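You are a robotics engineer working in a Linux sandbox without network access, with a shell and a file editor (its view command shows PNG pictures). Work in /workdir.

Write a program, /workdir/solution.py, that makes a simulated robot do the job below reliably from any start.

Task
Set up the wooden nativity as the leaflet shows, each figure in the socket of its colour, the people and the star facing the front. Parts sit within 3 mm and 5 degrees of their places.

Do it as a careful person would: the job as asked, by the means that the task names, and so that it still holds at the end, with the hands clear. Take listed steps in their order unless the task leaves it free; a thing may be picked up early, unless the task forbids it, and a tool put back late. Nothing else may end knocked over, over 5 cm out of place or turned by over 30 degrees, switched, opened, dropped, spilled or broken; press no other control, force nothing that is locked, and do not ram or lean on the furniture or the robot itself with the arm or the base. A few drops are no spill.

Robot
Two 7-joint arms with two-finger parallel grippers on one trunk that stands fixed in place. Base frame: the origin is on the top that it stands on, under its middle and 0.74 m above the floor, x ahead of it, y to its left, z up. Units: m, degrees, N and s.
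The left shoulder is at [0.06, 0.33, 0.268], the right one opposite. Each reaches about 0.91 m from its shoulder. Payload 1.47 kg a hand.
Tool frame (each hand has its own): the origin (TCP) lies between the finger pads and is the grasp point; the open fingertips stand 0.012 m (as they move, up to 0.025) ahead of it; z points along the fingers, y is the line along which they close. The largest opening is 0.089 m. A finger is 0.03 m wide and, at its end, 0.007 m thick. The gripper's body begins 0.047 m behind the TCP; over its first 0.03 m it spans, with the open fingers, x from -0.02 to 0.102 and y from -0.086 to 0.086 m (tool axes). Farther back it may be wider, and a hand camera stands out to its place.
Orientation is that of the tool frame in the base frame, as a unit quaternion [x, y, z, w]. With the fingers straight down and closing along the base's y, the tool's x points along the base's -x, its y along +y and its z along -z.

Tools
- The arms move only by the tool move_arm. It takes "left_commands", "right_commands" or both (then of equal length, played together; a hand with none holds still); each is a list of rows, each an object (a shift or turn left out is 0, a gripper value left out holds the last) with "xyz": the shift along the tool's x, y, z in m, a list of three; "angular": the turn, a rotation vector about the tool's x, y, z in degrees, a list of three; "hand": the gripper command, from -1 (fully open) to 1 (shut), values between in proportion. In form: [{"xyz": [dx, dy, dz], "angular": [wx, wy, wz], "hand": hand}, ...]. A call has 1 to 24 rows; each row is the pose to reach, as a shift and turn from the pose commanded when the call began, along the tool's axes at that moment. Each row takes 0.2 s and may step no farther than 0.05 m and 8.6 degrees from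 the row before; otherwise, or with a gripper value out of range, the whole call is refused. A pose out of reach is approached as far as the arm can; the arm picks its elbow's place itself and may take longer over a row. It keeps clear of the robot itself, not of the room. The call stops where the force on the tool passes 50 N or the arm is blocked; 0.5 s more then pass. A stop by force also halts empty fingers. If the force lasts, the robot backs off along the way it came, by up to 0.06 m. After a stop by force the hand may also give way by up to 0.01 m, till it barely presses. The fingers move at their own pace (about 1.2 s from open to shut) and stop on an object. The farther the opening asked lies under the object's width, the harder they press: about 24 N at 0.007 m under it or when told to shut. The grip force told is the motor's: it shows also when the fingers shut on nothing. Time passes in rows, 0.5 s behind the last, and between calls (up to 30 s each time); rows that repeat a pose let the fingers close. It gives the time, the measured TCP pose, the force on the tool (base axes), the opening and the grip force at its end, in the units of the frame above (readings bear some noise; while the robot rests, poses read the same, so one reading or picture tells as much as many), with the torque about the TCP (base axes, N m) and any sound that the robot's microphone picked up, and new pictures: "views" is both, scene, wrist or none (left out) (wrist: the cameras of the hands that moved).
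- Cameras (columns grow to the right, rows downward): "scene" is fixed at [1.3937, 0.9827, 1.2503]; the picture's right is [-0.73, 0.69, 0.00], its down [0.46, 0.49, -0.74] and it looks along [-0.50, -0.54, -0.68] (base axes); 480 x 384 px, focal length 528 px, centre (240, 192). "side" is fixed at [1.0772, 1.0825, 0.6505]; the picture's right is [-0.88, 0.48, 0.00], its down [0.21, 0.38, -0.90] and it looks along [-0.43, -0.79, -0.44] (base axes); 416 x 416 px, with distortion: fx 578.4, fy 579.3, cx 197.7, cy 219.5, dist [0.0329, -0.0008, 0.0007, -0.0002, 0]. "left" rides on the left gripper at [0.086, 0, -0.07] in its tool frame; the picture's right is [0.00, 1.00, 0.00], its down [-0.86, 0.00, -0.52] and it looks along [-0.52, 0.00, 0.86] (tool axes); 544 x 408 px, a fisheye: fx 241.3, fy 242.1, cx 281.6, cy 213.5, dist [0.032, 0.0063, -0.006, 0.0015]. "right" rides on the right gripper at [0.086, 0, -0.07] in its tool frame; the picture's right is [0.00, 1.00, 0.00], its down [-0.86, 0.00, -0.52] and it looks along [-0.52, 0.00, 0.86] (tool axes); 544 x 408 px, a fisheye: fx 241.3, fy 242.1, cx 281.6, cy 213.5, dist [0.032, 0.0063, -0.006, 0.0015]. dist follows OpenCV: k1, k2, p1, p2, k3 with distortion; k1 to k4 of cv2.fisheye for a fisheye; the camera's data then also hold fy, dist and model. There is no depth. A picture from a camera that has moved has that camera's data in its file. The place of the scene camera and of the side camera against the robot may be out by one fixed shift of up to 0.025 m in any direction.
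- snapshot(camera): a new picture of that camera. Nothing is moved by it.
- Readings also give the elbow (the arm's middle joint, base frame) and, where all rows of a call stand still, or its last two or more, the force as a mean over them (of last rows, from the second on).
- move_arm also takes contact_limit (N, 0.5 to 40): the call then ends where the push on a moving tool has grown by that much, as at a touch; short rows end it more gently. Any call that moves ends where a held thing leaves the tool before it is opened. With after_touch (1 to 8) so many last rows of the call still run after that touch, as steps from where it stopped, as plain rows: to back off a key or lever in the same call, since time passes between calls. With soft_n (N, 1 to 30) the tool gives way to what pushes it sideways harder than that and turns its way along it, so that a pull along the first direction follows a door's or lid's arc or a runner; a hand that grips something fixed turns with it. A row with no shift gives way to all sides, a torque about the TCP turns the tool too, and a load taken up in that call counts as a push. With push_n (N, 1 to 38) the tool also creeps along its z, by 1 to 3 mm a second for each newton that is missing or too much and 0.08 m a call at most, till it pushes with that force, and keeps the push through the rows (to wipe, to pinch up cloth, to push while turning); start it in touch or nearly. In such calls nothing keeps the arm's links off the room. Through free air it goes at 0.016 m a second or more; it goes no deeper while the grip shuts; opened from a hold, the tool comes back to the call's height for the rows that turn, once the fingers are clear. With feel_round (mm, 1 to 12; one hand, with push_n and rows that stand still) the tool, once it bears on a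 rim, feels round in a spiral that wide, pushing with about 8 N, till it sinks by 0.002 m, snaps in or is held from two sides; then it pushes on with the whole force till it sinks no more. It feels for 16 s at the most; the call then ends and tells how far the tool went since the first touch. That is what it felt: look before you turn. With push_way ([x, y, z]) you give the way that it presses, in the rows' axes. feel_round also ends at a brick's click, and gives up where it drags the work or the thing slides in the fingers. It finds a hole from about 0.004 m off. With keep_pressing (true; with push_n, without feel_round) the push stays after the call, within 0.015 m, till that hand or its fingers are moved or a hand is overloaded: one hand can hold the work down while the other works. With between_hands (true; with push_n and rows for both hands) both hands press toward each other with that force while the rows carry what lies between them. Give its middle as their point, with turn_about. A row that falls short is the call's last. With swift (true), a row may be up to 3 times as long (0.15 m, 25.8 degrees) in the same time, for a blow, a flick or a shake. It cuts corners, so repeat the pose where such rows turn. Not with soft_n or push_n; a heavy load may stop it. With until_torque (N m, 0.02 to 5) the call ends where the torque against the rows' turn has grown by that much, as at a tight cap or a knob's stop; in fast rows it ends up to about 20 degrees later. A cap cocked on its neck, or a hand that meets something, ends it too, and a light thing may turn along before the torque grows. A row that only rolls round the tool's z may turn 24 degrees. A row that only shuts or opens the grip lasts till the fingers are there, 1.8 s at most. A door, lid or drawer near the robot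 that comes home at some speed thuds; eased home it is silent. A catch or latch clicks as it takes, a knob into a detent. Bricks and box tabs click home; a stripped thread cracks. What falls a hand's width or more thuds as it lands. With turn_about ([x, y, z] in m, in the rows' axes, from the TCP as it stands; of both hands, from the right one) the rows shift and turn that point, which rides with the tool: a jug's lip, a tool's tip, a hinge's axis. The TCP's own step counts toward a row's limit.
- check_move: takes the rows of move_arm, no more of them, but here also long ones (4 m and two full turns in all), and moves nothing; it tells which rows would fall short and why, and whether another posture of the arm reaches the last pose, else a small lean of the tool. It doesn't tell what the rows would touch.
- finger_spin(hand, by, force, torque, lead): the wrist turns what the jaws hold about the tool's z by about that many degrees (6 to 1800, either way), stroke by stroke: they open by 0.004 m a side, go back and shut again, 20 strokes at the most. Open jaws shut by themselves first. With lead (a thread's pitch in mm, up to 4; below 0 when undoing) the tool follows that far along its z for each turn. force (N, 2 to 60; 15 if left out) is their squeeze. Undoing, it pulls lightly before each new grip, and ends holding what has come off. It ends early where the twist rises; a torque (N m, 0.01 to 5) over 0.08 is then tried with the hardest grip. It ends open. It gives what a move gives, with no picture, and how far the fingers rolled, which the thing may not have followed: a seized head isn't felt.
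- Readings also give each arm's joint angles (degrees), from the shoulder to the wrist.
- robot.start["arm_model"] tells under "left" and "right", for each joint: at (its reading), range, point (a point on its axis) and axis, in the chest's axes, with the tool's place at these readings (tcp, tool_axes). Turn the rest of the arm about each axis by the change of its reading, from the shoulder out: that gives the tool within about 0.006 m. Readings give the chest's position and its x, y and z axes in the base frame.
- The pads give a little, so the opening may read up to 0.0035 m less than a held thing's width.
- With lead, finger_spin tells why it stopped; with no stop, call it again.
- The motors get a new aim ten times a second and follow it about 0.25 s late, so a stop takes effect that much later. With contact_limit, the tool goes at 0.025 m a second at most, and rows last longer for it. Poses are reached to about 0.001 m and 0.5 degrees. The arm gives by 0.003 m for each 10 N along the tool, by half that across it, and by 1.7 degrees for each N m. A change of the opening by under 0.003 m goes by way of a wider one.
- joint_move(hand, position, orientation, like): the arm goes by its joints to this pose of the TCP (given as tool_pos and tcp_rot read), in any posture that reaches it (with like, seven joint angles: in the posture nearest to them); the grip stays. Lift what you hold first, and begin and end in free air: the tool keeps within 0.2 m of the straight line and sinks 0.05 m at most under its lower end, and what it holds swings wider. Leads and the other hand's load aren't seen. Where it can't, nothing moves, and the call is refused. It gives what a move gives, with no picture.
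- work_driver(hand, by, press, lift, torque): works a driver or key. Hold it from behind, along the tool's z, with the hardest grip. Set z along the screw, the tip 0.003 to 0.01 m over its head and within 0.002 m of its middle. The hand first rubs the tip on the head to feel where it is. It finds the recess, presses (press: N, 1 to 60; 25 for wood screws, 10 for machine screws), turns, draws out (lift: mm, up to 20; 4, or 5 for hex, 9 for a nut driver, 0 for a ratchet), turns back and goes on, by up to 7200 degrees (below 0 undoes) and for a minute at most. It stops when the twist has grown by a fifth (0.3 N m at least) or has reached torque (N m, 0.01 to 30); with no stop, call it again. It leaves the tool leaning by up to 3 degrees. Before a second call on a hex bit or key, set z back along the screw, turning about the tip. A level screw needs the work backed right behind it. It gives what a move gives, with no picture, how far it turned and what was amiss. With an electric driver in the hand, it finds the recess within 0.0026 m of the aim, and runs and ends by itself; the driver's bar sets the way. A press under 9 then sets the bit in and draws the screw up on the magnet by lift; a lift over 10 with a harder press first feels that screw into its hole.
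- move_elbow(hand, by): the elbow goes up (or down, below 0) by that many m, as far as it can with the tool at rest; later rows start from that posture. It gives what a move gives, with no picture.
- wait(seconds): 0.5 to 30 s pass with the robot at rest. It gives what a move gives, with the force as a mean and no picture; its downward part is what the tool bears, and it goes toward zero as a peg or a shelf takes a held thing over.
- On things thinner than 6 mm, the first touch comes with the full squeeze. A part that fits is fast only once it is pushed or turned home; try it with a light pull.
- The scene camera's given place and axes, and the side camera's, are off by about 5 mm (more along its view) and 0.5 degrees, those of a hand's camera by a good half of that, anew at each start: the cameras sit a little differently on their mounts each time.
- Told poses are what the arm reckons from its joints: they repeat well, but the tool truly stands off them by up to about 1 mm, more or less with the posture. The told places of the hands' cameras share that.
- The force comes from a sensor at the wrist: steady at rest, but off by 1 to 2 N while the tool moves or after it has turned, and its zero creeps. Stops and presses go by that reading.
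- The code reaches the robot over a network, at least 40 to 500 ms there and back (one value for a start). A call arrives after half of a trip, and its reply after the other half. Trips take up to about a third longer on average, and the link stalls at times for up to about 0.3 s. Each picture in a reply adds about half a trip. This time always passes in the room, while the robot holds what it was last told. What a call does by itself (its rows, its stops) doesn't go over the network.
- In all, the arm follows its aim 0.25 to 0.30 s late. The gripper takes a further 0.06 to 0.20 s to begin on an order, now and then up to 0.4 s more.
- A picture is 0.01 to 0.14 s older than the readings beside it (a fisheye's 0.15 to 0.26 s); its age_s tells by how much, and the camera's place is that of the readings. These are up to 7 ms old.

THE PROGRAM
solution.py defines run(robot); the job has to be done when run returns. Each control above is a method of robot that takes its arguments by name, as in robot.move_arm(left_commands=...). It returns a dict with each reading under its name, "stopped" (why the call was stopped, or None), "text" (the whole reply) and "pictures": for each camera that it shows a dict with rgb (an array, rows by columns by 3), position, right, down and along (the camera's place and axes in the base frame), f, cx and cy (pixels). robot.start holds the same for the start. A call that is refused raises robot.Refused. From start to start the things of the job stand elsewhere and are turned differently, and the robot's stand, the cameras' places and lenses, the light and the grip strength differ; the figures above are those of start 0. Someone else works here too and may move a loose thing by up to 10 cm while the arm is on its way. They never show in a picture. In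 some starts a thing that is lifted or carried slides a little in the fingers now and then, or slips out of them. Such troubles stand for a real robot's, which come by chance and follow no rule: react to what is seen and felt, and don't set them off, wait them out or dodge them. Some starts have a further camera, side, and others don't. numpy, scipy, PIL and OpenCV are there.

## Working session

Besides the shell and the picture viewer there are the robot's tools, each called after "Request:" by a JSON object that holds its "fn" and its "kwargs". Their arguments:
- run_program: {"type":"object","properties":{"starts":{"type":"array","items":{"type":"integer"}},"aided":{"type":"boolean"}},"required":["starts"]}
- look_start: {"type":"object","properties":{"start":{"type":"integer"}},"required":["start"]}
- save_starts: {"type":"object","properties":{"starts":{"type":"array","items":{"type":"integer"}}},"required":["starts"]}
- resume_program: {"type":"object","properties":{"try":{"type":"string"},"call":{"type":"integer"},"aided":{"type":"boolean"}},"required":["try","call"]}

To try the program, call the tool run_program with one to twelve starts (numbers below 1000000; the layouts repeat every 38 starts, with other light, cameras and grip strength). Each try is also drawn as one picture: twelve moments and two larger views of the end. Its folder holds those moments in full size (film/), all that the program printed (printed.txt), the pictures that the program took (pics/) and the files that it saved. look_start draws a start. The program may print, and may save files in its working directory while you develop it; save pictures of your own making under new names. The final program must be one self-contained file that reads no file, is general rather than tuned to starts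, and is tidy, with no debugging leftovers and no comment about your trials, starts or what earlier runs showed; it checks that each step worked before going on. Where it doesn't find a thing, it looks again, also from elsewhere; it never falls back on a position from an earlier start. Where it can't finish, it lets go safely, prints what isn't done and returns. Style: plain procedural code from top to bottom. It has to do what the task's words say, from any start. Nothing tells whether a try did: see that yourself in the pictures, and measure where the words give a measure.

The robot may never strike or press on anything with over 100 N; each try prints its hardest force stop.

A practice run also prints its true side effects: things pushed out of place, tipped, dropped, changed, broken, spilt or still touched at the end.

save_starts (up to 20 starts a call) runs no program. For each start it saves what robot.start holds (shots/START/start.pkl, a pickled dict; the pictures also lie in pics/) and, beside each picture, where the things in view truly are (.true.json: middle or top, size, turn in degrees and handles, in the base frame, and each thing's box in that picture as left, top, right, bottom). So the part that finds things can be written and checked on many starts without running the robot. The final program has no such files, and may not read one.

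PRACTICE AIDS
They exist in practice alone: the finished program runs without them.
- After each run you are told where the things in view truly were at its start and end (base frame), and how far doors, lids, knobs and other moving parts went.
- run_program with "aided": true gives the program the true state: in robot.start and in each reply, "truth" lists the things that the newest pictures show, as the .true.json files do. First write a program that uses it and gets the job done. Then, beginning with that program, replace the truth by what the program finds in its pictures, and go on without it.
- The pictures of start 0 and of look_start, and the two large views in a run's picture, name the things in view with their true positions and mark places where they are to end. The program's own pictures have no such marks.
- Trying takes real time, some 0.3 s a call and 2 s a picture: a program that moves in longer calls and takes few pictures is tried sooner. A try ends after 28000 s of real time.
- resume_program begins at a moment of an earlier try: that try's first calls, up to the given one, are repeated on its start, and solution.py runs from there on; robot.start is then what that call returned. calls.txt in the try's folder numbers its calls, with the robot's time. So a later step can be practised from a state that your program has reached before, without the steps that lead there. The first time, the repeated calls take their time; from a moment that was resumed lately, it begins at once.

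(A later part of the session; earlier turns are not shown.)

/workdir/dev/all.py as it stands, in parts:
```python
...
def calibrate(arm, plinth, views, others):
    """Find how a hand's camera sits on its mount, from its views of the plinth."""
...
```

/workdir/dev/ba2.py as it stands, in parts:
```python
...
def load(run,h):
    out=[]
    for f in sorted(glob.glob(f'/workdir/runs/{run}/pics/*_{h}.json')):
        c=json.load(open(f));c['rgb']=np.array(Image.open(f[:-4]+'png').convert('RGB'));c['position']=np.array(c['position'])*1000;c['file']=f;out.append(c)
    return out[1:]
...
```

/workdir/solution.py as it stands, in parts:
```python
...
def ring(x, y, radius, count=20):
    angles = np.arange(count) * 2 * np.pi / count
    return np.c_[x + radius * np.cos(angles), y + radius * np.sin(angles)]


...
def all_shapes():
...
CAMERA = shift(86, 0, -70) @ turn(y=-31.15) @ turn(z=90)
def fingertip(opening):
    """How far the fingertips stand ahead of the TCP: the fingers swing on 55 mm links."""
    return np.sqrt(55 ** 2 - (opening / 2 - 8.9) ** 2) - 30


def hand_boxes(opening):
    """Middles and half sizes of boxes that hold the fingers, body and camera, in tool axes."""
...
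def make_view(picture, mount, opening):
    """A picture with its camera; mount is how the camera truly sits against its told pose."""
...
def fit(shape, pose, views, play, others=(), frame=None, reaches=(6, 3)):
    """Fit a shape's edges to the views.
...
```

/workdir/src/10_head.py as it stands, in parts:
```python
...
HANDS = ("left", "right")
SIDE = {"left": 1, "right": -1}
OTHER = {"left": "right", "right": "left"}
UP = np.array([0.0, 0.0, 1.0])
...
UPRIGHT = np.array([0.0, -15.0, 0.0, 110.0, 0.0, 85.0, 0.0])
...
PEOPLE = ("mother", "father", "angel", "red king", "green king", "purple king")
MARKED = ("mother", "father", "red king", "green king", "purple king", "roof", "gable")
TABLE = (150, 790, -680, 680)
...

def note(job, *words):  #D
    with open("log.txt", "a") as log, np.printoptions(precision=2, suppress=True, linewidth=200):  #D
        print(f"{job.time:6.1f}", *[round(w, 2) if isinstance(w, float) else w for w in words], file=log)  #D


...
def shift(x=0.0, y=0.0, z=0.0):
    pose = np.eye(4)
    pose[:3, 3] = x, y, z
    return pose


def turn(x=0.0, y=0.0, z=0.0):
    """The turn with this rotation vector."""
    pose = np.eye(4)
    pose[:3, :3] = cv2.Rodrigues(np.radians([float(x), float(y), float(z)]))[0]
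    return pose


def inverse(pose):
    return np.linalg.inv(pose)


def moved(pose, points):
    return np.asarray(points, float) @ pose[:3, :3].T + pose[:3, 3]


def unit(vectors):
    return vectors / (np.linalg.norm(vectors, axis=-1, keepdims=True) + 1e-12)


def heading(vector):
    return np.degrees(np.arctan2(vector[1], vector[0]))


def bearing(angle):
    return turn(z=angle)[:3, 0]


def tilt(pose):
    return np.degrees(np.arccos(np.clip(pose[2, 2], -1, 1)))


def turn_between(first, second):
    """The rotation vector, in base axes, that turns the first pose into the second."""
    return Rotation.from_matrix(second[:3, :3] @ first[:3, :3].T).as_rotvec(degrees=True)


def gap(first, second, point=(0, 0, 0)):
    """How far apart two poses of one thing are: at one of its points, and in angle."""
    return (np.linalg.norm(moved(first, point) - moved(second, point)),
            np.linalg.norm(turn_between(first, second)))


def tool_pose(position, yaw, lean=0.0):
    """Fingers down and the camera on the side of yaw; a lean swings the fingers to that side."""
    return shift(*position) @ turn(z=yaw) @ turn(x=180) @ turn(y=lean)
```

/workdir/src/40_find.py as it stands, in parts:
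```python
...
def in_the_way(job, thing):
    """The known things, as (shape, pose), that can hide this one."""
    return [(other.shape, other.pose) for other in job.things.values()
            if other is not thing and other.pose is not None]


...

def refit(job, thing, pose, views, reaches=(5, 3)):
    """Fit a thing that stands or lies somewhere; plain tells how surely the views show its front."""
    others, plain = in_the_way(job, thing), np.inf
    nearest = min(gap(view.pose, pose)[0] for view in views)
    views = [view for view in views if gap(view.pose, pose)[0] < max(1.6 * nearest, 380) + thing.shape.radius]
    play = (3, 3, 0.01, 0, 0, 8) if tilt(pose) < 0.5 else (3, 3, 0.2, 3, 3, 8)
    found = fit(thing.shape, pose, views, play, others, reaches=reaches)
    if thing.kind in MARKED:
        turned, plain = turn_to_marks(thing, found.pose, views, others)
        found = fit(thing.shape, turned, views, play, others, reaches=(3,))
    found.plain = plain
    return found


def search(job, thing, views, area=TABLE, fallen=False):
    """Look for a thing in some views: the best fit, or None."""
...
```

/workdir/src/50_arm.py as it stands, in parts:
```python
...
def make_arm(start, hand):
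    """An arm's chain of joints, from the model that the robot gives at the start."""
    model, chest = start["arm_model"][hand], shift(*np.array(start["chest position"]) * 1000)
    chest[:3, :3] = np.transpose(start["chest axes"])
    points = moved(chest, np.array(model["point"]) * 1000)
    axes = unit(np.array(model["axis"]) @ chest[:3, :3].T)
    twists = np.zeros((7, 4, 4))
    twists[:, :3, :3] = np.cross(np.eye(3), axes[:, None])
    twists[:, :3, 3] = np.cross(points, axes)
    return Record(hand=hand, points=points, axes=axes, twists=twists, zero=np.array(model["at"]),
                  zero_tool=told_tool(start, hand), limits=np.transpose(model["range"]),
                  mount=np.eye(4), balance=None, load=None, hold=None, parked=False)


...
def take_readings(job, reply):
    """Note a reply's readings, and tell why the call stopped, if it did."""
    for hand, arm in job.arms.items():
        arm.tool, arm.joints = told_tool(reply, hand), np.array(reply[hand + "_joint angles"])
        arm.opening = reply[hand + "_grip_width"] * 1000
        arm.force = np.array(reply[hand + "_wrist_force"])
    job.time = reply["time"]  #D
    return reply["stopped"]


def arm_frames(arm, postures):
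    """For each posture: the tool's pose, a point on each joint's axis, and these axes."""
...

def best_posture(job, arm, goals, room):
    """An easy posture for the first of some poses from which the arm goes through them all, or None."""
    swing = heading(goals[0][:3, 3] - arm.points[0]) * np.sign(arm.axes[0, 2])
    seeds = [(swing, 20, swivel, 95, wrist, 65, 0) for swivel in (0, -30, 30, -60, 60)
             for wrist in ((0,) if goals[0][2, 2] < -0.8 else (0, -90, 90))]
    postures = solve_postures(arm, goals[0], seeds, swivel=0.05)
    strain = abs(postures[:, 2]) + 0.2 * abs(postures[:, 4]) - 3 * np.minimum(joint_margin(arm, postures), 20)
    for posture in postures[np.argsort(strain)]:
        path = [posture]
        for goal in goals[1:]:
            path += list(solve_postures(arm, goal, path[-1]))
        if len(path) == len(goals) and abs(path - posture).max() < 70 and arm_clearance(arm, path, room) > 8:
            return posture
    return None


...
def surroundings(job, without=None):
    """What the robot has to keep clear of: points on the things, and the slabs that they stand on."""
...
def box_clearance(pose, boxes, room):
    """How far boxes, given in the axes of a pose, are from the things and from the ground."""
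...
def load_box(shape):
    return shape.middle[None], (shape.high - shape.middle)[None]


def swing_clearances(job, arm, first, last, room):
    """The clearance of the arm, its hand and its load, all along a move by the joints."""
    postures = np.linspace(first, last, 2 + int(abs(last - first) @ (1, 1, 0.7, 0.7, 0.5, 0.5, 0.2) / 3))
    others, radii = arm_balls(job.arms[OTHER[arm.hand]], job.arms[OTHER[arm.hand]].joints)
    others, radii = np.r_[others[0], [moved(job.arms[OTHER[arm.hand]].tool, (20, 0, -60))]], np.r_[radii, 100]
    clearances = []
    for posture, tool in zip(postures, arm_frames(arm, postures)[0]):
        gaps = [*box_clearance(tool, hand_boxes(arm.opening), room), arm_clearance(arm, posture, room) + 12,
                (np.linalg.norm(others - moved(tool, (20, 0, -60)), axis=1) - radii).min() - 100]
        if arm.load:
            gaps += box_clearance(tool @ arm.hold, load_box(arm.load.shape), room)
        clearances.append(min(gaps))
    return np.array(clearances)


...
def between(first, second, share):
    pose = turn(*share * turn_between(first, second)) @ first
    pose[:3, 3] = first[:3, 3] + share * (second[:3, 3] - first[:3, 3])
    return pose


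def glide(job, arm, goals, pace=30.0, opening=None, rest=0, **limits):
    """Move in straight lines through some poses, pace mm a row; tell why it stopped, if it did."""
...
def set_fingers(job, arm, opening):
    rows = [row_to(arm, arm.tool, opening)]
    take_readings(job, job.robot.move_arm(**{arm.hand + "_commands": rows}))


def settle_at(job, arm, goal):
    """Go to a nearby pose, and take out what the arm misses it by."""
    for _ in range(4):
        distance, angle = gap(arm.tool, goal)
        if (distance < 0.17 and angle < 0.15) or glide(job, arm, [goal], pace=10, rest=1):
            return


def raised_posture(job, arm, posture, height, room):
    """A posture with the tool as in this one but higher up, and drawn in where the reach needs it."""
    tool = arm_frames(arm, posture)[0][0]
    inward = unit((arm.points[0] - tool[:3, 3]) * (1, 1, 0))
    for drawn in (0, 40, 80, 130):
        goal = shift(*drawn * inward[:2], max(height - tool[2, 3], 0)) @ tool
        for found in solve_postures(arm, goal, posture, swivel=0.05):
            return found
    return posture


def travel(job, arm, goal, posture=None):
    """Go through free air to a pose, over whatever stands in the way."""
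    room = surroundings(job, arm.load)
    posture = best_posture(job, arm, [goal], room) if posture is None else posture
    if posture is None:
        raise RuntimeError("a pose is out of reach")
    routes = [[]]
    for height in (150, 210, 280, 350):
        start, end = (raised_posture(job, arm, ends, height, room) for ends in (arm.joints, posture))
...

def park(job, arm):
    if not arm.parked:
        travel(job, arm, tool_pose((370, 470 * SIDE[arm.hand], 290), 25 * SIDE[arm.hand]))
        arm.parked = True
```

View /workdir/pics/a.png

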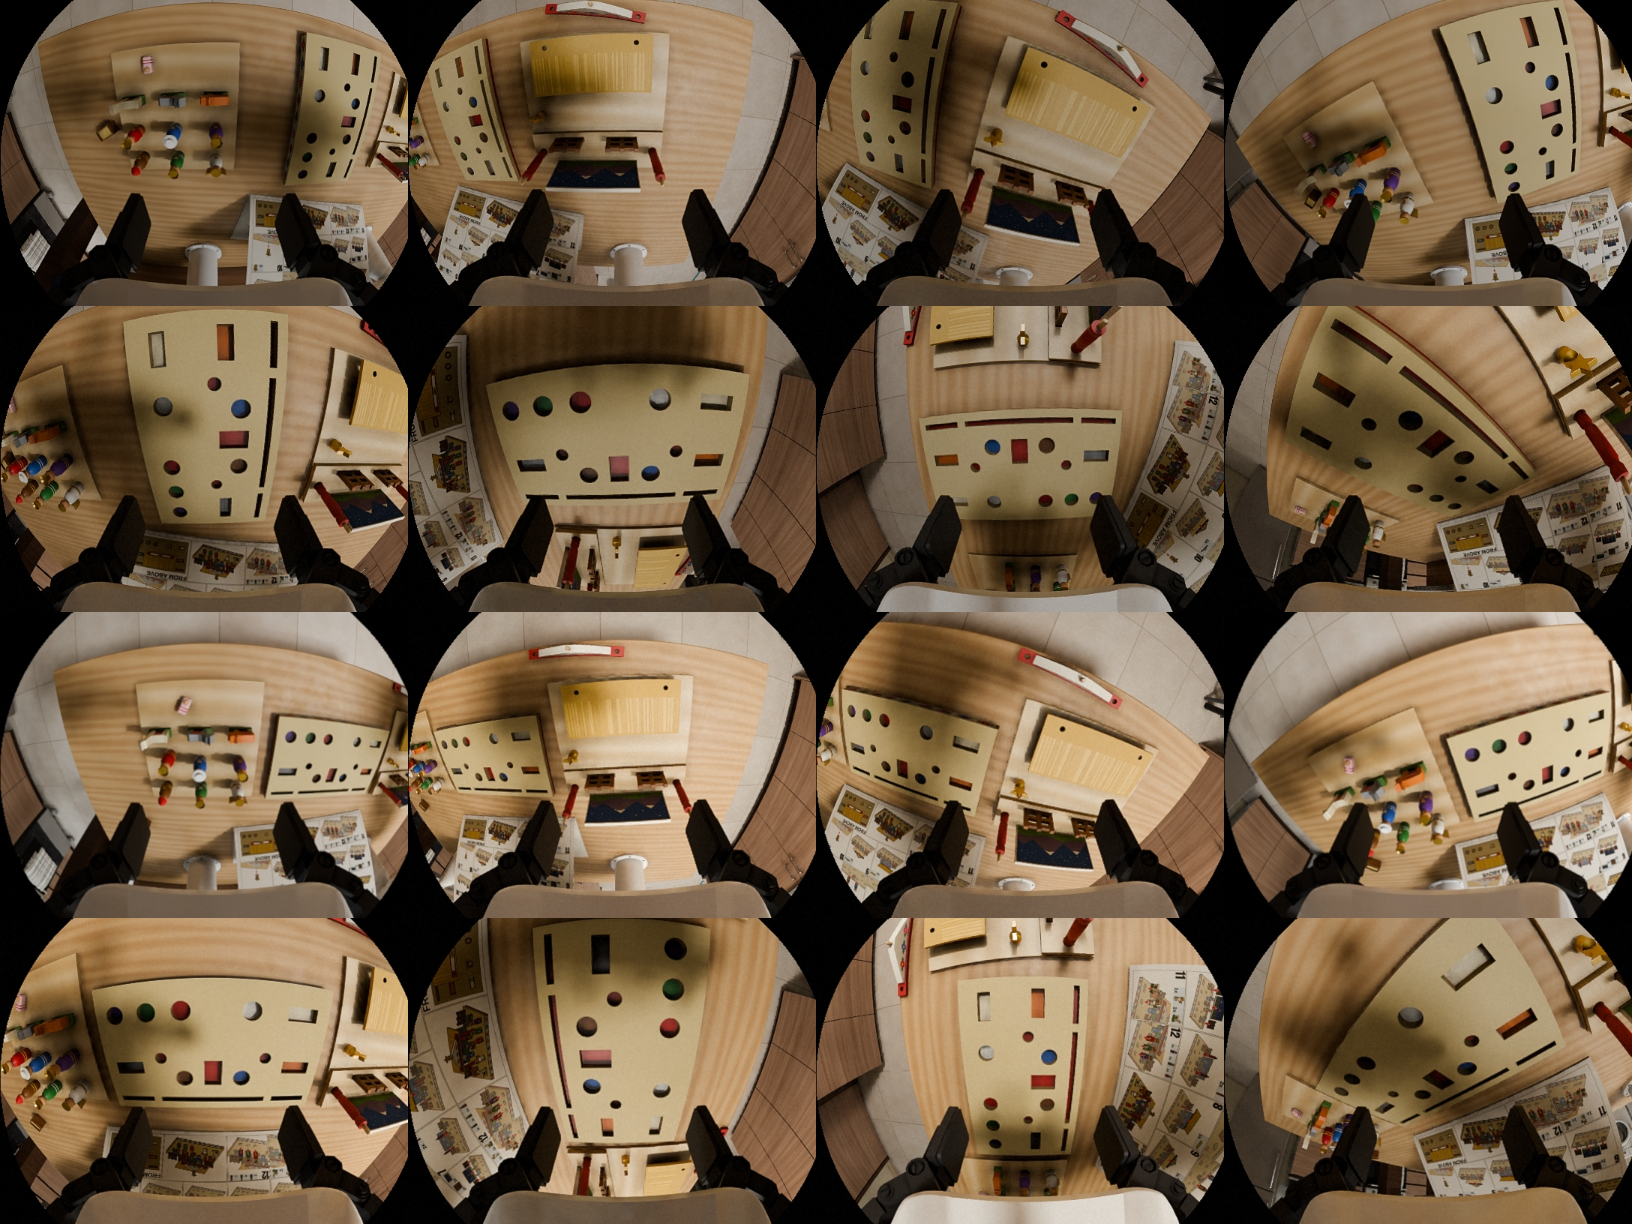

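```bash
cd /workdir && python3 - <<'E'
import re
p='src/10_head.py';s=open(p).read()
s=s.replace('''

def note(job''','''
# The leaflet's steps: name, kind, place on the plinth, how deep it goes in or on, what it rests on.
POSTS = ("left post", "right post")
STEPS = [
    ("manger", "manger", (0, 32, 8), 12, ()),
    ("baby", "baby", (0, 32, 32), 5, ("manger",)),
    ("mother", "mother", (-41, 40, 8), 12, ()),
    ("father", "father", (41, 40, 8), 12, ()),
    ("ox", "ox", (-121, 22, 8), 12, ()),
    ("donkey", "donkey", (121, 22, 8), 12, ()),
    ("wall", "wall", (0, 78, 8), 12, ()),
    ("left fence", "fence", (-121, 78, 8), 12, ()),
    ("right fence", "fence", (121, 78, 8), 12, ()),
    ("left post", "post", (-72, 8, 8), 12, ()),
    ("right post", "post", (72, 8, 8), 12, ()),
    ("roof", "roof", (0, 41, 106), 18, POSTS),
    ("gable", "gable", (0, 8, 112), 12, POSTS),
    ("star", "star", (0, 8, 154), 11, ("gable",)),
    ("llama", "llama", (-118, -56, 8), 12, ()),
    ("angel", "angel", (-48, -56, 8), 12, ()),
    ("red king", "red king", (40, -56, 8), 12, ()),
    ("green king", "green king", (85, -56, 8), 12, ()),
    ("purple king", "purple king", (130, -56, 8), 12, ())]
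LOOKS_THE_SAME_AFTER = {"manger": 180, "fence": 180, "star": 180, "post": 30}
FREE_SPOTS = [(-4, -50, 20), (85, -22, 20), (-85, -24, 20), (0, -22, 20)]


def note(job''',1)
open(p,'w').write(s)

p='src/50_arm.py';s=open(p).read()
s=s.replace('''mount=np.eye(4), balance=None, load=None, hold=None, parked=False)''','''mount=np.eye(4), load=None, grip=None, parked=False)''')
s=s.replace('''        arm.force = np.array(reply[hand + "_wrist_force"])
''','''        arm.force = np.array(reply[hand + "_wrist_force"])  #D
        if arm.load:
            arm.load.pose = arm.tool @ inverse(arm.grip.pose)
''')
s=s.replace("box_clearance(tool @ arm.hold, load_box","box_clearance(tool @ inverse(arm.grip.pose), load_box")
i=s.index("def travel(");j=s.index("def park(")
s=s[:i]+'''def find_route(job, arm, goals):
    """Postures that lead, over whatever stands in the way, to the first of some poses; or None."""
    room = surroundings(job, arm.load)
    posture = best_posture(job, arm, goals, room)
    if posture is None:
        return None
    routes = [[]]
    for height in (150, 210, 280, 350):
        start, end = (raised_posture(arm, ends, height) for ends in (arm.joints, posture))
        routes += [[start], [end], [start, end]]
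    routes += [[start, np.r_[UPRIGHT[:6], posture[6]], end]]
    best, best_spare = None, -10
    for route in routes:
        stops = [arm.joints] + route + [posture]
        gaps = np.concatenate([swing_clearances(job, arm, a, b, room) for a, b in zip(stops, stops[1:])])
        ramp = 3.0 * np.arange(len(gaps)) - 4
        spare = (gaps - np.minimum(22, np.minimum(gaps[0] + ramp, max(gaps[-1], 8) + ramp[::-1]))).min()
        if spare > best_spare and gaps.min() > min(gaps[0] - 2, 2):
            best, best_spare = stops[1:], spare
        if best_spare >= 0:
            break
    job.spare = best_spare  #D
    return best


def travel(job, arm, goals, route=None):
    """Go through free air to the first of some poses, in a posture that suits them all."""
    route = route or find_route(job, arm, goals)
    if route is None:
        raise RuntimeError("no way is free")
    arm.parked = False
    for stop in route:
        tool = goals[0] if stop is route[-1] else arm_frames(arm, stop)[0][0]
        if stop is route[-1] or min(abs(stop - arm.joints).max(), abs(stop - route[-1]).max()) > 1:
            reply = job.robot.joint_move(
                hand=arm.hand, position=(tool[:3, 3] / 1000).tolist(), like=stop.tolist(),
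                orientation=Rotation.from_matrix(tool[:3, :3]).as_quat().tolist())
            note(job, "  travel", arm.hand, tool[:3, 3].round(), stop.round(), round(abs(reply[arm.hand + "_joint angles"] - stop).max()), round(reply["time"] - job.time, 1), round(job.spare))  #D
            if take_readings(job, reply):
                raise RuntimeError("the arm was stopped: " + reply["stopped"])


'''+s[j:]
s=s.replace("def raised_posture(job, arm, posture, height, room):","def raised_posture(arm, posture, height):")
s=s.replace("travel(job, arm, tool_pose((370, 470 * SIDE[arm.hand], 290), 25 * SIDE[arm.hand]))","travel(job, arm, [tool_pose((370, 470 * SIDE[arm.hand], 290), 25 * SIDE[arm.hand])])")
s=s.replace('''def best_posture(job''','''def stretch(arm, tools):
    """How far from the shoulder the wrist has to be, at the least, for these poses of the tool."""
    spans = arm.points[1] - tools[..., :3, 3] + 265 * tools[..., :3, 2]
    along = (spans * tools[..., :3, 2]).sum(-1)
    return np.hypot(along, np.sqrt((spans ** 2).sum(-1) - along ** 2) - 76)


def best_posture(job''')
s=s.replace("best_posture(job, arm,","best_posture(arm,")
open(p,'w').write(s)
E
cd dev; python3 - <<'E'
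from lib import *
st=pickle.load(open('/workdir/shots/0/start.pkl','rb'))
arm=make_arm(st,'right');print(arm.limits,arm.points)
r=np.random.default_rng(0)
q=np.c_[r.uniform(-40,40,3000),r.uniform(-20,80,3000),r.uniform(-10,10,3000),r.uniform(42,44,3000),r.uniform(-90,90,3000),r.uniform(-30,90,3000),r.uniform(-90,90,3000)]
T,p,a=arm_frames(arm,q);d=stretch(arm,T);print(np.percentile(d,[0,10,50,90,100]),np.linalg.norm(p[:,5]-p[:,1],axis=1).max())
for j4 in (50,58,70,90):
    q[:,3]=j4;T,p,a=arm_frames(arm,q);print(j4,stretch(arm,T).max())
E
```

```text
[[-175. -116. -175.   -3. -175.  -95. -175.]
 [ 175.  118.  175.  181.  175.  178.  175.]] [[  60.  -330.1  268.1]
 [  60.  -330.1  268.1]
 [ 206.7 -455.1  488.8]
 [ 251.3 -433.6  471.3]
 [ 593.8 -356.5  463. ]
 [ 593.8 -356.5  463. ]
 [ 665.2 -330.5  366. ]]
[554.91 604.26 623.6  637.62 646.19] 639.8807671044538
50 638.6177338878744
58 627.5775543523785
70 605.3584169050396
90 553.902324773373
```

```bash
cd /workdir && cat > src/60_look.py <<'E'
# ---------------------------------------------------------------- looking

def look(job, arm):
    return make_view(job.robot.snapshot(camera=arm.hand)["pictures"][arm.hand], arm.mount, arm.opening)


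def look_from(job, arm, poses):
    """Views from those of some poses that the arm can get to."""
    views = []
    for pose in poses:
        route = find_route(job, arm, [pose])
        if route:
            travel(job, arm, [pose], route)
            views.append(look(job, arm))
    return views


def look_at(job, point, side, distance=160):
    """A view of a point, with a free hand, from as near to this side of it as can be done."""
    options = []
    for swing, (lean, dip), farther in itertools.product(
            (0, -20, 20, -45, 45, -75, 75, -120, 120), ((0, 0), (-20, 0), (20, 6), (35, 6)), (0, 50, 120)):
        tool = tool_pose(point, side + swing, lean)
        tool = tool @ shift(*-moved(CAMERA @ turn(x=-dip), (0, 0, distance + farther)))
        cost = abs(swing) / 15 + farther / 50
        options += [(cost + effort(arm, tool) + 1.5 * arm.parked, arm, tool)
                    for arm in job.arms.values() if not arm.load]
    room = surroundings(job)
    for cost, arm, tool in sorted(options, key=lambda option: option[0]):
        if (cost < np.inf and min(box_clearance(tool, hand_boxes(arm.opening), room)) > 14
                and best_posture(arm, [tool], room) is not None):
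            make_way(job, arm)
            for view in look_from(job, arm, [tool]):
                return view
    raise RuntimeError("there is nowhere to look from")


def survey_views(job, arm):
    """Views of all of the table on one arm's side."""
    side = SIDE[arm.hand]
    return look_from(job, arm, [tool_pose((x, y * side, z), yaw * side) for x, y, z, yaw in (
        (570, 190, 200, -20), (600, 340, 180, 0), (540, 470, 200, 25), (430, 320, 200, 0), (380, 470, 200, 90))])


def add_thing(job, name, kind, level):
    job.things[name] = Record(name=name, kind=kind, shape=job.shapes[kind], level=level, pose=None)
    return job.things[name]


def update(job, thing, pose):
    """Note where a thing is now; what stands on the plinth goes along with it."""
    if thing.kind == "plinth" and thing.pose is not None:
        for part in job.parts:
            if part.pose is not None and on_plinth(job, part.pose) and not is_held(job, part):
                part.pose = pose @ inverse(thing.pose) @ part.pose
    thing.pose = pose


def is_held(job, thing):
    return any(arm.load is thing for arm in job.arms.values())


def on_plinth(job, pose):
    x, y, _ = moved(inverse(job.things["plinth"].pose), pose[:3, 3])
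    return abs(x) < 160 and abs(y) < 95


def survey(job):
    """Find the plinth and the leaflet, set both cameras right on the plinth, and find the parts."""
    plinth, leaflet = add_thing(job, "plinth", "plinth", 0), add_thing(job, "leaflet", "leaflet", 0)
    high = {hand: [] for hand in HANDS}
    for inward in (0, 70, -60):
        for hand, arm in job.arms.items():
            high[hand] += look_from(job, arm, [tool_pose((540, (300 - inward) * SIDE[hand], 260), 0), tool_pose(
                (510, (240 - inward) * SIDE[hand], 240), 35 * SIDE[hand], -18)])
        for thing, area in ((plinth, TABLE), (leaflet, (60, 420, -350, 350))):
            found = search(job, thing, high["left"] + high["right"], area)
            thing.pose = found and found.pose
        if plinth.pose is not None and leaflet.pose is not None:
            break
    else:
        raise RuntimeError("the plinth or the leaflet is not to be seen")

    views = []
    for hand in ("right", "left"):
        arm, side = job.arms[hand], SIDE[hand]
        make_way(job, arm)
        near = look_from(job, arm, [
            tool_pose(plinth.pose[:3, 3] + (x, y * side, z), yaw * side, lean) for x, y, z, yaw, lean in (
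                (-10, 40, 200, 90, 10), (30, 60, 130, 45, -20), (10, 0, 170, 0, 0), (0, -10, 150, -90, 0))])
        if calibrate(arm, plinth, near, in_the_way(job, plinth)) < 2:
            raise RuntimeError("the plinth is not to be seen well")
        note(job, "mount", hand, arm.rest[2], arm.rest[1], abs(arm.rest[0]).max(1))  #D
        high[hand][0].pose = high[hand][0].told @ arm.mount
        views += high[hand][:1] + survey_views(job, arm)

    for part in sorted(job.parts, key=lambda part: FIND_ORDER.index(part.kind)):
        found = search(job, part, views)
        part.pose = found and found.pose
        if part.kind == "roof" and found:
            add_thing(job, "rack", "rack", 0).pose = shift(z=-part.pose[2, 3]) @ part.pose


def see_plinth(job, view):
    """Find the plinth exactly, as this view shows it."""
    plinth = job.things["plinth"]
    for _ in range(2):
        level = shift(*plinth.pose[:2, 3]) @ turn(z=heading(plinth.pose[:3, 0]))
        found = fit(plinth.shape, level, [view], (2, 2, 0.8, 0.25, 0.25, 1), in_the_way(job, plinth),
                    reaches=(8, 4, 2))
        note(job, "  plinth", found.change, found.support, round(found.count))  #D
        if found.support > 0.45:
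            return update(job, plinth, found.pose)
        found = search(job, plinth, [view], around(plinth.pose, 260))
        if found:
            update(job, plinth, found.pose)
    raise RuntimeError("the plinth is not to be seen")


def around(pose, distance):
    return pose[0, 3] - distance, pose[0, 3] + distance, pose[1, 3] - distance, pose[1, 3] + distance


def places(job, part):
    """The poses in which a part is where the leaflet shows it."""
    plinth = job.things["plinth"].pose
    under = [job.things[name].pose[:3, 3] - moved(plinth, job.things[name].place) for name in part.under]
    place = shift(*np.mean(under or [np.zeros(3)], axis=0)[:2]) @ plinth @ shift(*part.place)
    return [place @ turn(z=yaw) for yaw in range(0, 360, LOOKS_THE_SAME_AFTER.get(part.kind, 360))]


def off_its_place(job, part):
    """How far a part is from its place, and how far it is turned against it."""
    distance, angle = min((gap(part.pose, place) for place in places(job, part)), key=lambda off: off[1])
    return distance, tilt(part.pose) if part.kind == "post" else angle


def see_again(job, part, views):
    """Fit a part where it is believed to be; None if it isn't there."""
    found = refit(job, part, part.pose, views, seated=off_its_place(job, part)[0] < 3)
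    note(job, "  see", part.name, found.pose[:3, 3] - part.pose[:3, 3], turn_between(part.pose, found.pose), "sup", found.support, round(found.count), "plain", found.plain)  #D
    return found if found.support > 0.45 and found.count > 30 else None


def hunt(job, part):
    """Find a part that isn't where it was, standing or fallen: first near by, then anywhere."""
    views, found = [], None
    if part.pose is not None:
        point = part.pose[:3, 3] * (1, 1, 0) + 20 * UP
        for sides in ((-55, 55), (0, 130, -130)):
            if not found:
                views += [look_at(job, point, side, 260) for side in sides]
                found = search(job, part, views, around(part.pose, 150 + part.shape.radius), fallen=True)
    for arm in job.arms.values():
        if not found:
            make_way(job, arm)
            views += survey_views(job, arm)
            found = search(job, part, views, fallen=True)
    part.pose = found and found.pose
    if not found:
        raise RuntimeError("it is not to be seen")


def locate(job, part):
    """Look closely at a part, till it is sure where it is and which way it faces."""
    views, swings = [], iter((120, -120, 60, -60, 180, 30))
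    if part.pose is None:
        hunt(job, part)
    for _ in range(6):
        middle = moved(part.pose, part.shape.middle)
        front = heading(-part.pose[:3, 1]) if part.kind in MARKED or on_plinth(job, part.pose) else 0
        if any(faces(view, middle, front) for view in views):
            front += next(swings)
        views.append(look_at(job, middle, front, max(160, 2 * part.shape.radius)))
        if on_plinth(job, part.pose):
            see_plinth(job, views[-1])
        found = see_again(job, part, views)
        if not found:
            hunt(job, part)
            views = []
            continue
        part.pose = found.pose
        if found.plain > 8 or (len(views) > 2 and found.plain > 3):
            return
    raise RuntimeError("it is not clear how it stands")


def faces(view, point, side):
    return unit((view.pose[:3, 3] - point) * (1, 1, 0)) @ bearing(side) > 0.9


E
cat > src/70_plan.py <<'E'
# ---------------------------------------------------------------- choosing grips

# Where each kind can be pinched: the point, how far the fingertips go past it, the width there,
# the sides that the hand's camera may be on, and how much less good that grip is.
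ALL_ROUND, ACROSS_X, ACROSS_Y = range(0, 360, 15), (90, 270), (0, 180)
PINCHES = {
    **{name: [((0, 0, 28), 10, 24.2, ALL_ROUND, 0)] for name in PEOPLE},
    **{name: [((x, 0, 32), 10, 14, ACROSS_Y, 0)] for name, x in (("ox", -1), ("donkey", 1), ("llama", 1))},
    "manger": [((0, 0, 23), 7, 24, ACROSS_X, 0), ((0, 0, 23), 7, 38, ACROSS_Y, 0.5)],
    "baby": [((0, 0, 9.3), 3, 16, ACROSS_X, 0), ((0, 0, 9.3), 3, 30, ACROSS_Y, 3)],
    "fence": [((0, 0, 48), 12, 8, ACROSS_Y, 0)],
    "wall": [((0, 0, 84), 16, 8, ACROSS_Y, 0)],
    "post": [((0, 0, 76), 14, 16, ALL_ROUND, 0)],
    "gable": [((0, 0, 28), 12, 14, ACROSS_Y, 0)],
    "star": [((0, 0, 29), 7, 5, ACROSS_Y, 0)]}
ABOVE = 65
SCOOP = Record(depth=17, slope=33, lift=27, wide=28, narrow=13)


def about(point, rotation):
    return shift(*point) @ turn(*rotation) @ shift(*-np.asarray(point))


@functools.cache
def grips_of(kind):
    """The ways to hold a kind of part: the tool's pose in the part's frame, the width, and a cost."""
    if kind == "roof":
        return roof_grips()
    grips = []
    for point, depth, width, sides, cost in PINCHES[kind]:
        for side, lean, aside, share in itertools.product(sides, range(-180, 180, 15), (0, -8, 8), (1, 0.5)):
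            pose = tool_pose(point, side, lean) @ shift(aside, 0, share * depth - fingertip(width))
            grips.append(Record(pose=pose, width=width, cost=cost + abs(aside) / 8 + 2 * (1 - share)))
    return grips


def roof_grips():
    """The roof is wider than the hand opens, so it is pinched by its rim, with the hand lying flat."""
    spots, grips = np.mgrid[-97.5:98, -46.5:47, :1].reshape(3, -1).T, []
    for angle, aside in itertools.product(range(0, 360, 15), range(-98, 99, 7)):
        ahead, across = bearing(angle), bearing(angle + 90)
        reaches = spots[abs(spots @ across - aside) < 15] @ ahead
        area = (reaches < reaches.min(initial=200) + SCOOP.depth).sum()
        if area > 240:
            rim = (reaches.min() - 0.5) * ahead + aside * across
            for way in (1, -1):
                pose = shift(*rim + 3 * UP + (SCOOP.depth - fingertip(6)) * ahead)
                pose[:3, :3] = np.c_[way * across, way * UP, ahead]
                grips.append(Record(pose=pose, width=6, cost=abs(aside) / 25 + (510 - area) / 120, rim=rim,
                                    length=(spots @ ahead).max() - reaches.min()))
    return grips


def way_in(part, pose, grip):
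    """The poses of the tool, each with its opening, that lead into a grip on a part in this pose."""
    tool = pose @ grip.pose
    if part.kind != "roof":
        return [(shift(z=height) @ tool, grip.width + 9) for height in (ABOVE, 40, 20, 0)]
    if pose[2, 3] > 60:
        return [(tool @ shift(z=-back), SCOOP.narrow) for back in (40, 20, 0)]
    # Near the table the hand has to slope: one finger goes under the rim and tips the roof up.
    ahead = unit(grip.pose[:3, 2] * (1, 1, 0))
    axis, steps = np.cross(UP, ahead), []
    span = abs(ahead) @ (50, 30, 0) - grip.rim @ ahead
    for share, under in ((0, 2.5), (0.33, 0), (0.67, 0), (1, 0)):
        opening = SCOOP.wide + share ** 2 * (SCOOP.narrow - SCOOP.wide)
        tipped = about(grip.rim + span * ahead, axis * share * np.degrees(SCOOP.lift / span))
        sloped = about(grip.rim, axis * (1 - share) * SCOOP.slope)
        steps.append((pose @ tipped @ sloped @ shift(z=(opening - 6) / 2 - under) @ grip.pose, opening))
    outside = steps[0][0] @ shift(z=-35)
    return [(shift(z=30) @ outside, SCOOP.wide), (outside, SCOOP.wide)] + steps


def lifted(part, pose, grip):
    """The tool's pose with the part held clear above this pose."""
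    return shift(z=40 if pose[2, 3] > 100 else ABOVE) @ pose @ grip.pose


def effort(arm, tools):
    """How awkward poses of the tool are for an arm; infinite where they are out of its reach."""
    lean = np.degrees(np.arccos(np.clip(-tools[..., 2, 2], -1, 1)))
    spans = tools[..., :3, 3] - arm.points[1]
    backwards = -(unit(spans * (1, 1, 0)) * tools[..., :3, 0]).sum(-1)
    reach = stretch(arm, tools)
    cost = lean / 20 + abs(spans[..., 1]) / 400 + np.maximum(backwards + 0.3, 0) + np.maximum(reach - 590, 0) / 15
    return np.where(reach < 640, cost, np.inf)


def crowding(part, pose, grip, room):
    """How tight it is for the hand on its way into a grip; infinite where it would touch."""
    own = Record(cloud=moved(pose, part.shape.cloud), slabs=[])
    floor, least = min(own.cloud[:, 2].min(), 8), 8
    for tool, opening in way_in(part, pose, grip)[::-1]:
        boxes = hand_boxes(opening)
        apart, above = box_clearance(tool, boxes, room)
        beside, height = box_clearance(tool, boxes, own)
        if apart < 1.5 or min(above, height - floor) < 1 or (beside < 2 and part.kind != "roof"):
            return np.inf
        least = min(least, apart)
    return (8 - least) / 2


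def plan_move(job, part, start, goals):
    """The easiest arm, grip and goal with which a part can be taken from a pose to one of some goals."""
    room, grips = surroundings(job, part), grips_of(part.kind)
    holds, poses = np.array([grip.pose for grip in grips]), [start] + goals
    steepest = 0.1 if part.kind == "roof" else -0.45
    costs = np.array([[np.where((pose @ holds)[:, 2, 2] < steepest, effort(arm, pose @ holds), np.inf)
                       for pose in poses] for arm in job.arms.values()])
    costs = costs[:, :1] + costs[:, 1:] + [grip.cost for grip in grips]
    costs += np.array([gap(start, goal)[1] / 180 for goal in goals])[:, None]

    @functools.cache
    def tightness(pose, grip):
        return crowding(part, poses[pose], grips[grip], room)

    @functools.cache
    def reaches(hand, pose, grip):
        path = tool_path(part, poses[pose], grips[grip])
        return best_posture(job.arms[hand], path[::-1] if pose else path, room) is not None

    best, least = None, np.inf
    for hand, goal, grip in zip(*np.unravel_index(np.argsort(costs, axis=None), costs.shape)):
        cost = costs[hand, goal, grip]
        if cost >= least - 0.3 or reaches.cache_info().misses > 150:
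            break
        if (cost + tightness(0, grip) < least and cost + tightness(0, grip) + tightness(goal + 1, grip) < least
                and reaches(HANDS[hand], 0, grip) and reaches(HANDS[hand], goal + 1, grip)):
            least = cost + tightness(0, grip) + tightness(goal + 1, grip)
            best = Record(arm=job.arms[HANDS[hand]], grip=grips[grip], goal=goals[goal], number=goal, cost=least)
            best.tight = tightness(0, grip), tightness(goal + 1, grip)  #D
    return best


def tool_path(part, pose, grip):
    return [tool for tool, _ in way_in(part, pose, grip)] + [lifted(part, pose, grip)]


def resting_places(job, part):
    """Free poses in which a part can be stood for a while."""
    if part.kind == "roof":
        return [job.things["rack"].pose @ shift(z=part.level) @ turn(z=yaw) for yaw in range(0, 360, 15)]
    room, spots = surroundings(job, part), list(moved(job.things["plinth"].pose, FREE_SPOTS)) + job.vacated
    poses = [shift(*spot) @ turn(z=yaw) for spot in spots for yaw in range(0, 360, 45)]
    return [pose for pose in poses if box_clearance(pose, load_box(part.shape), room)[0] > 10]


def plan_for(job, part):
    """How to take a part to its place, or else to where it can be gripped anew."""
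    plan = plan_move(job, part, part.pose, places(job, part))
    if plan:
        return Record(**vars(plan), final=True)
    stands = [pose for pose in resting_places(job, part) if max(gap(pose, part.pose)) > 10]
    plans = []
    while stands and len(plans) < 12:
        plan = plan_move(job, part, part.pose, stands)
        if not plan:
            break
        onward = plan_move(job, part, stands.pop(plan.number), places(job, part))
        left = gap(plan.goal, places(job, part)[0])[1]
        plans.append((plan.cost + (onward.cost if onward else 100 + left), plan))
    if not plans:
        raise RuntimeError("there is no grip for it")
    return Record(**vars(min(plans, key=lambda option: option[0])[1]), final=False)


E
cat > src/80_work.py <<'E'
# ---------------------------------------------------------------- handling the parts

def mind_neighbours(job, part, view):
    """Check that the loose things round a part are still where they were."""
    for other in job.parts:
        if (other is not part and other.pose is not None and not on_plinth(job, other.pose)
                and gap(other.pose, part.pose)[0] < 170 + other.shape.radius):
            found = fit(other.shape, other.pose, [view], (2, 2, 0.01, 0, 0, 0.01), in_the_way(job, other))
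            if found.count > 60 and found.support < 0.25:
                note(job, "  neighbour", other.name, found.support, found.count)  #D
                found = search(job, other, [view], around(other.pose, 150))
                other.pose = found.pose if found else other.pose


def pick_up(job, part, plan):
    arm, grip = plan.arm, plan.grip
    make_way(job, arm)
    travel(job, arm, tool_path(part, part.pose, grip))
    set_fingers(job, arm, way_in(part, part.pose, grip)[0][1])
    view = look(job, arm)
    if on_plinth(job, part.pose):
        see_plinth(job, view)
    found = see_again(job, part, [view])
    if not found or gap(found.pose, part.pose)[0] > 6:
        raise RuntimeError("it is no longer where it was")
    if part.kind in PEOPLE or part.kind == "post":
        part.pose = shift(*found.pose[:3, 3] - part.pose[:3, 3]) @ part.pose
    elif gap(found.pose, part.pose)[1] < 15:
        part.pose = found.pose
    mind_neighbours(job, part, view)
    if crowding(part, part.pose, grip, surroundings(job, part)) == np.inf:
        raise RuntimeError("the way to it is no longer free")

    steps = way_in(part, part.pose, grip)
    settle_at(job, arm, steps[0][0])
    for opening, stage in itertools.groupby(steps[1:], key=lambda step: step[1]):
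        if glide(job, arm, [tool for tool, _ in stage], 5, opening, contact_limit=5):
            raise RuntimeError("the fingers met something")
    note(job, "  at grip", (inverse(steps[-1][0]) @ arm.tool)[:3, 3], turn_between(steps[-1][0], arm.tool))  #D
    set_fingers(job, arm, 0)
    note(job, "  shut", arm.opening, arm.force)  #D
    if not grip.width - 4 < arm.opening < grip.width + 3:
        set_fingers(job, arm, steps[0][1])
        raise RuntimeError("the fingers did not get hold of it")
    hold = grip.pose if part.kind == "roof" else inverse(part.pose) @ arm.tool
    arm.load, arm.grip = part, Record(**{**vars(grip), "pose": hold})
    clear = lifted(part, part.pose, grip)
    if glide(job, arm, [between(arm.tool, clear, 0.3)], 7) or glide(job, arm, [clear], 15):
        raise RuntimeError("it did not come up")
    note(job, "  lifted", arm.opening, arm.force)  #D


def see_load(job, arm):
    """Measure the plinth and the held part in one picture, and note how the part sits in the fingers."""
    part = arm.load
    if arm.opening < arm.grip.width - 4:
        raise RuntimeError("it has slipped out")
    if part.kind == "roof":
        view = look_at(job, part.pose[:3, 3], heading(job.arms[OTHER[arm.hand]].points[0] * (8, 1, 0)), 210)
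        plays = [(3, 3, 3, 3, 3, 3), (8, 3, 8, 3, 12, 3)]
    else:
        view = look(job, arm)
        plays = [(1.5, 0.5, 0.5, 0.5, 1.5, 0.5), (5, 0.5, 5, 0.7, 12, 0.7)]
    see_plinth(job, view)
    pads, others = arm.tool @ shift(z=15), in_the_way(job, part)
    firm = fit(part.shape, part.pose, [view], plays[0], others, pads, (5, 3, 2))
    slid = fit(part.shape, part.pose, [view], plays[1], others, pads, (14, 8, 4, 2))
    note(job, "  held", firm.change, firm.support, round(firm.count), "| slid", slid.change, slid.support)  #D
    found = slid if slid.support > firm.support + 0.06 else firm
    if found.support > 0.4:
        part.pose, arm.grip.pose = found.pose, inverse(found.pose) @ arm.tool
    return view


def put_down(job, part, plan):
    arm = plan.arm

    def goal():
        return places(job, part)[plan.number] if plan.final else plan.goal

    def over(height, aside=(0, 0)):
        return shift(*aside, height) @ goal() @ arm.grip.pose

    for _ in range(3):
        travel(job, arm, tool_path(part, goal(), arm.grip)[::-1])
        see_load(job, arm)
        if gap(arm.tool, lifted(part, goal(), arm.grip))[0] < 15:
            break
    depth = part.depth if plan.final else 0
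    if glide(job, arm, [lifted(part, goal(), arm.grip), over(depth + 8)], 5, contact_limit=5):
        raise RuntimeError("it met something")
    for attempt, aside in enumerate([(0, 0)] * 3 + list(ring(0, 0, 1, 6)) + list(ring(0, 0, 2, 10))):
        if attempt < 3:
            see_load(job, arm)
        if attempt:
            glide(job, arm, [shift(z=3) @ arm.tool])
        settle_at(job, arm, over(depth + 3, aside))
        stopped = glide(job, arm, [over(-0.3, aside)], 1.2, contact_limit=4)
        height = part.pose[2, 3] - goal()[2, 3]
        note(job, "  insert", attempt, "height", height, stopped, arm.force)  #D
        if height < max(depth - 3, 2):
            break
    else:
        raise RuntimeError("it does not go in")
    if height > 1.5:
        glide(job, arm, [shift(z=-height) @ arm.tool], 1.2, contact_limit=6)
        note(job, "  pushed on", part.pose[2, 3] - goal()[2, 3], arm.force)  #D
    let_go(job, arm, goal())


def let_go(job, arm, pose):
    """Open the fingers round a part that has been set down in this pose, and draw them away."""
    part = arm.load
    steps = way_in(part, part.pose, arm.grip)[::-1]
    arm.load, part.pose = None, pose
    set_fingers(job, arm, steps[0][1])
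    for opening, stage in itertools.groupby(steps[1:], key=lambda step: step[1]):
        glide(job, arm, [tool for tool, _ in stage], 11, opening)


def back_off(job):
    """After a mishap: get the hands clear, with nothing in them."""
    for arm in job.arms.values():
        if arm.load and arm.opening < arm.grip.width - 4:
            arm.load = None
        if arm.tool[2, 3] < 120:
            glide(job, arm, [shift(z=130 - arm.tool[2, 3]) @ arm.tool], 11)
        if arm.load:
            raise SystemError("still holding")


def is_in_place(job, part):
    distance, angle = off_its_place(job, part)
    note(job, "  off", part.name, distance, angle)  #D
    return distance < 2.2 and angle < 3


def set_up(job, part):
    """Bring a part to its place and see that it is there; tell whether that worked."""
    for attempt in range(8):
        try:
            note(job, "=====", part.name, attempt)  #D
            if attempt or part.kind in MARKED or part.pose is None:
                locate(job, part)
            if is_in_place(job, part):
                return True
            plan = plan_for(job, part)
            note(job, "  plan", plan.arm.hand, "final" if plan.final else "VIA", plan.grip.pose[:3, 3], plan.grip.pose[:3, 2], plan.grip.pose[:3, 0], plan.cost, np.array(plan.tight))  #D
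            pick_up(job, part, plan)
            put_down(job, part, plan)
        except (RuntimeError, job.robot.Refused) as trouble:
            note(job, "  TROUBLE", part.name, trouble)  #D
            print(f"{part.name}: {trouble}")
            back_off(job)
    return False


def run(robot):
    job = Record(robot=robot, arms={hand: make_arm(robot.start, hand) for hand in HANDS}, things={},
                 parts=[], vacated=[], shapes=all_shapes(), random=np.random.default_rng(0))
    take_readings(job, robot.start)
    for name, kind, place, depth, under in STEPS:
        part = add_thing(job, name, kind, 28 if kind == "roof" else 8)
        part.place, part.depth, part.under = place, depth, under
        job.parts.append(part)
    survey(job)
    import pickle  #D
    pickle.dump(({n: t.pose for n, t in job.things.items()}, {h: a.mount for h, a in job.arms.items()}), open("survey.pkl", "wb"))  #D
    if SURVEY_ONLY: return  #D
    for part in job.parts:
        if not set_up(job, part):
            print("Not done:", part.name)
E
python3 - <<'E'
p='src/50_arm.py';s=open(p).read()
i=s.index("def park(")
s=s[:i]+'''def make_way(job, arm):
    """Take the other arm aside, unless it holds something."""
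    other = job.arms[OTHER[arm.hand]]
    if not other.parked and not other.load:
        travel(job, other, [tool_pose((370, 470 * SIDE[other.hand], 290), 25 * SIDE[other.hand])])
        other.parked = True


'''
open(p,'w').write(s)
p='src/40_find.py';s=open(p).read()
s=s.replace("def refit(job, thing, pose, views, reaches=(5, 3)):","def refit(job, thing, pose, views, reaches=(5, 3), seated=False):")
s=s.replace("    play = (3, 3, 0.01, 0, 0, 8) if tilt(pose) < 0.5 else (3, 3, 0.2, 3, 3, 8)\n","    play = (0.5, 0.5, 1.5, 1, 1, 8) if seated else (3, 3, 0, 0, 0, 8) if tilt(pose) < 1.5 else (3, 3, 0.2, 3, 3, 8)\n")
open(p,'w').write(s)
p='src/10_head.py';s=open(p).read()
s=s.replace('''LOOKS_THE_SAME_AFTER''','''FIND_ORDER = ("roof", "wall", "post", "fence", "gable", "mother", "purple king", "green king",
              "red king", "father", "ox", "donkey", "angel", "llama", "manger", "baby", "star")
SURVEY_ONLY = False  #D
LOOKS_THE_SAME_AFTER''',1)
open(p,'w').write(s)
E
cat > mk.sh <<'E'
#!/bin/bash
# mk.sh [final|survey]
cd /workdir
if [ "$1" = final ]; then cat src/*.py | grep -v '#D$' | cat -s | python3 -c "
import sys,re
s=sys.stdin.read()
s=re.sub(r'\n\n(?=def |@functools|# -----)','\n\n\n',s)
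s=re.sub(r'(# -----[^\n]*)\n\n\n',r'\1\n\n',s)
sys.stdout.write(s)" > solution.py
elif [ "$1" = survey ]; then cat src/*.py | sed 's/^SURVEY_ONLY = False/SURVEY_ONLY = True/' > solution.py
else cat src/*.py > solution.py; fi
python3 -m py_compile solution.py && wc -l solution.py
E
chmod +x mk.sh; ./mk.sh survey
```

```text
1711 solution.py
```

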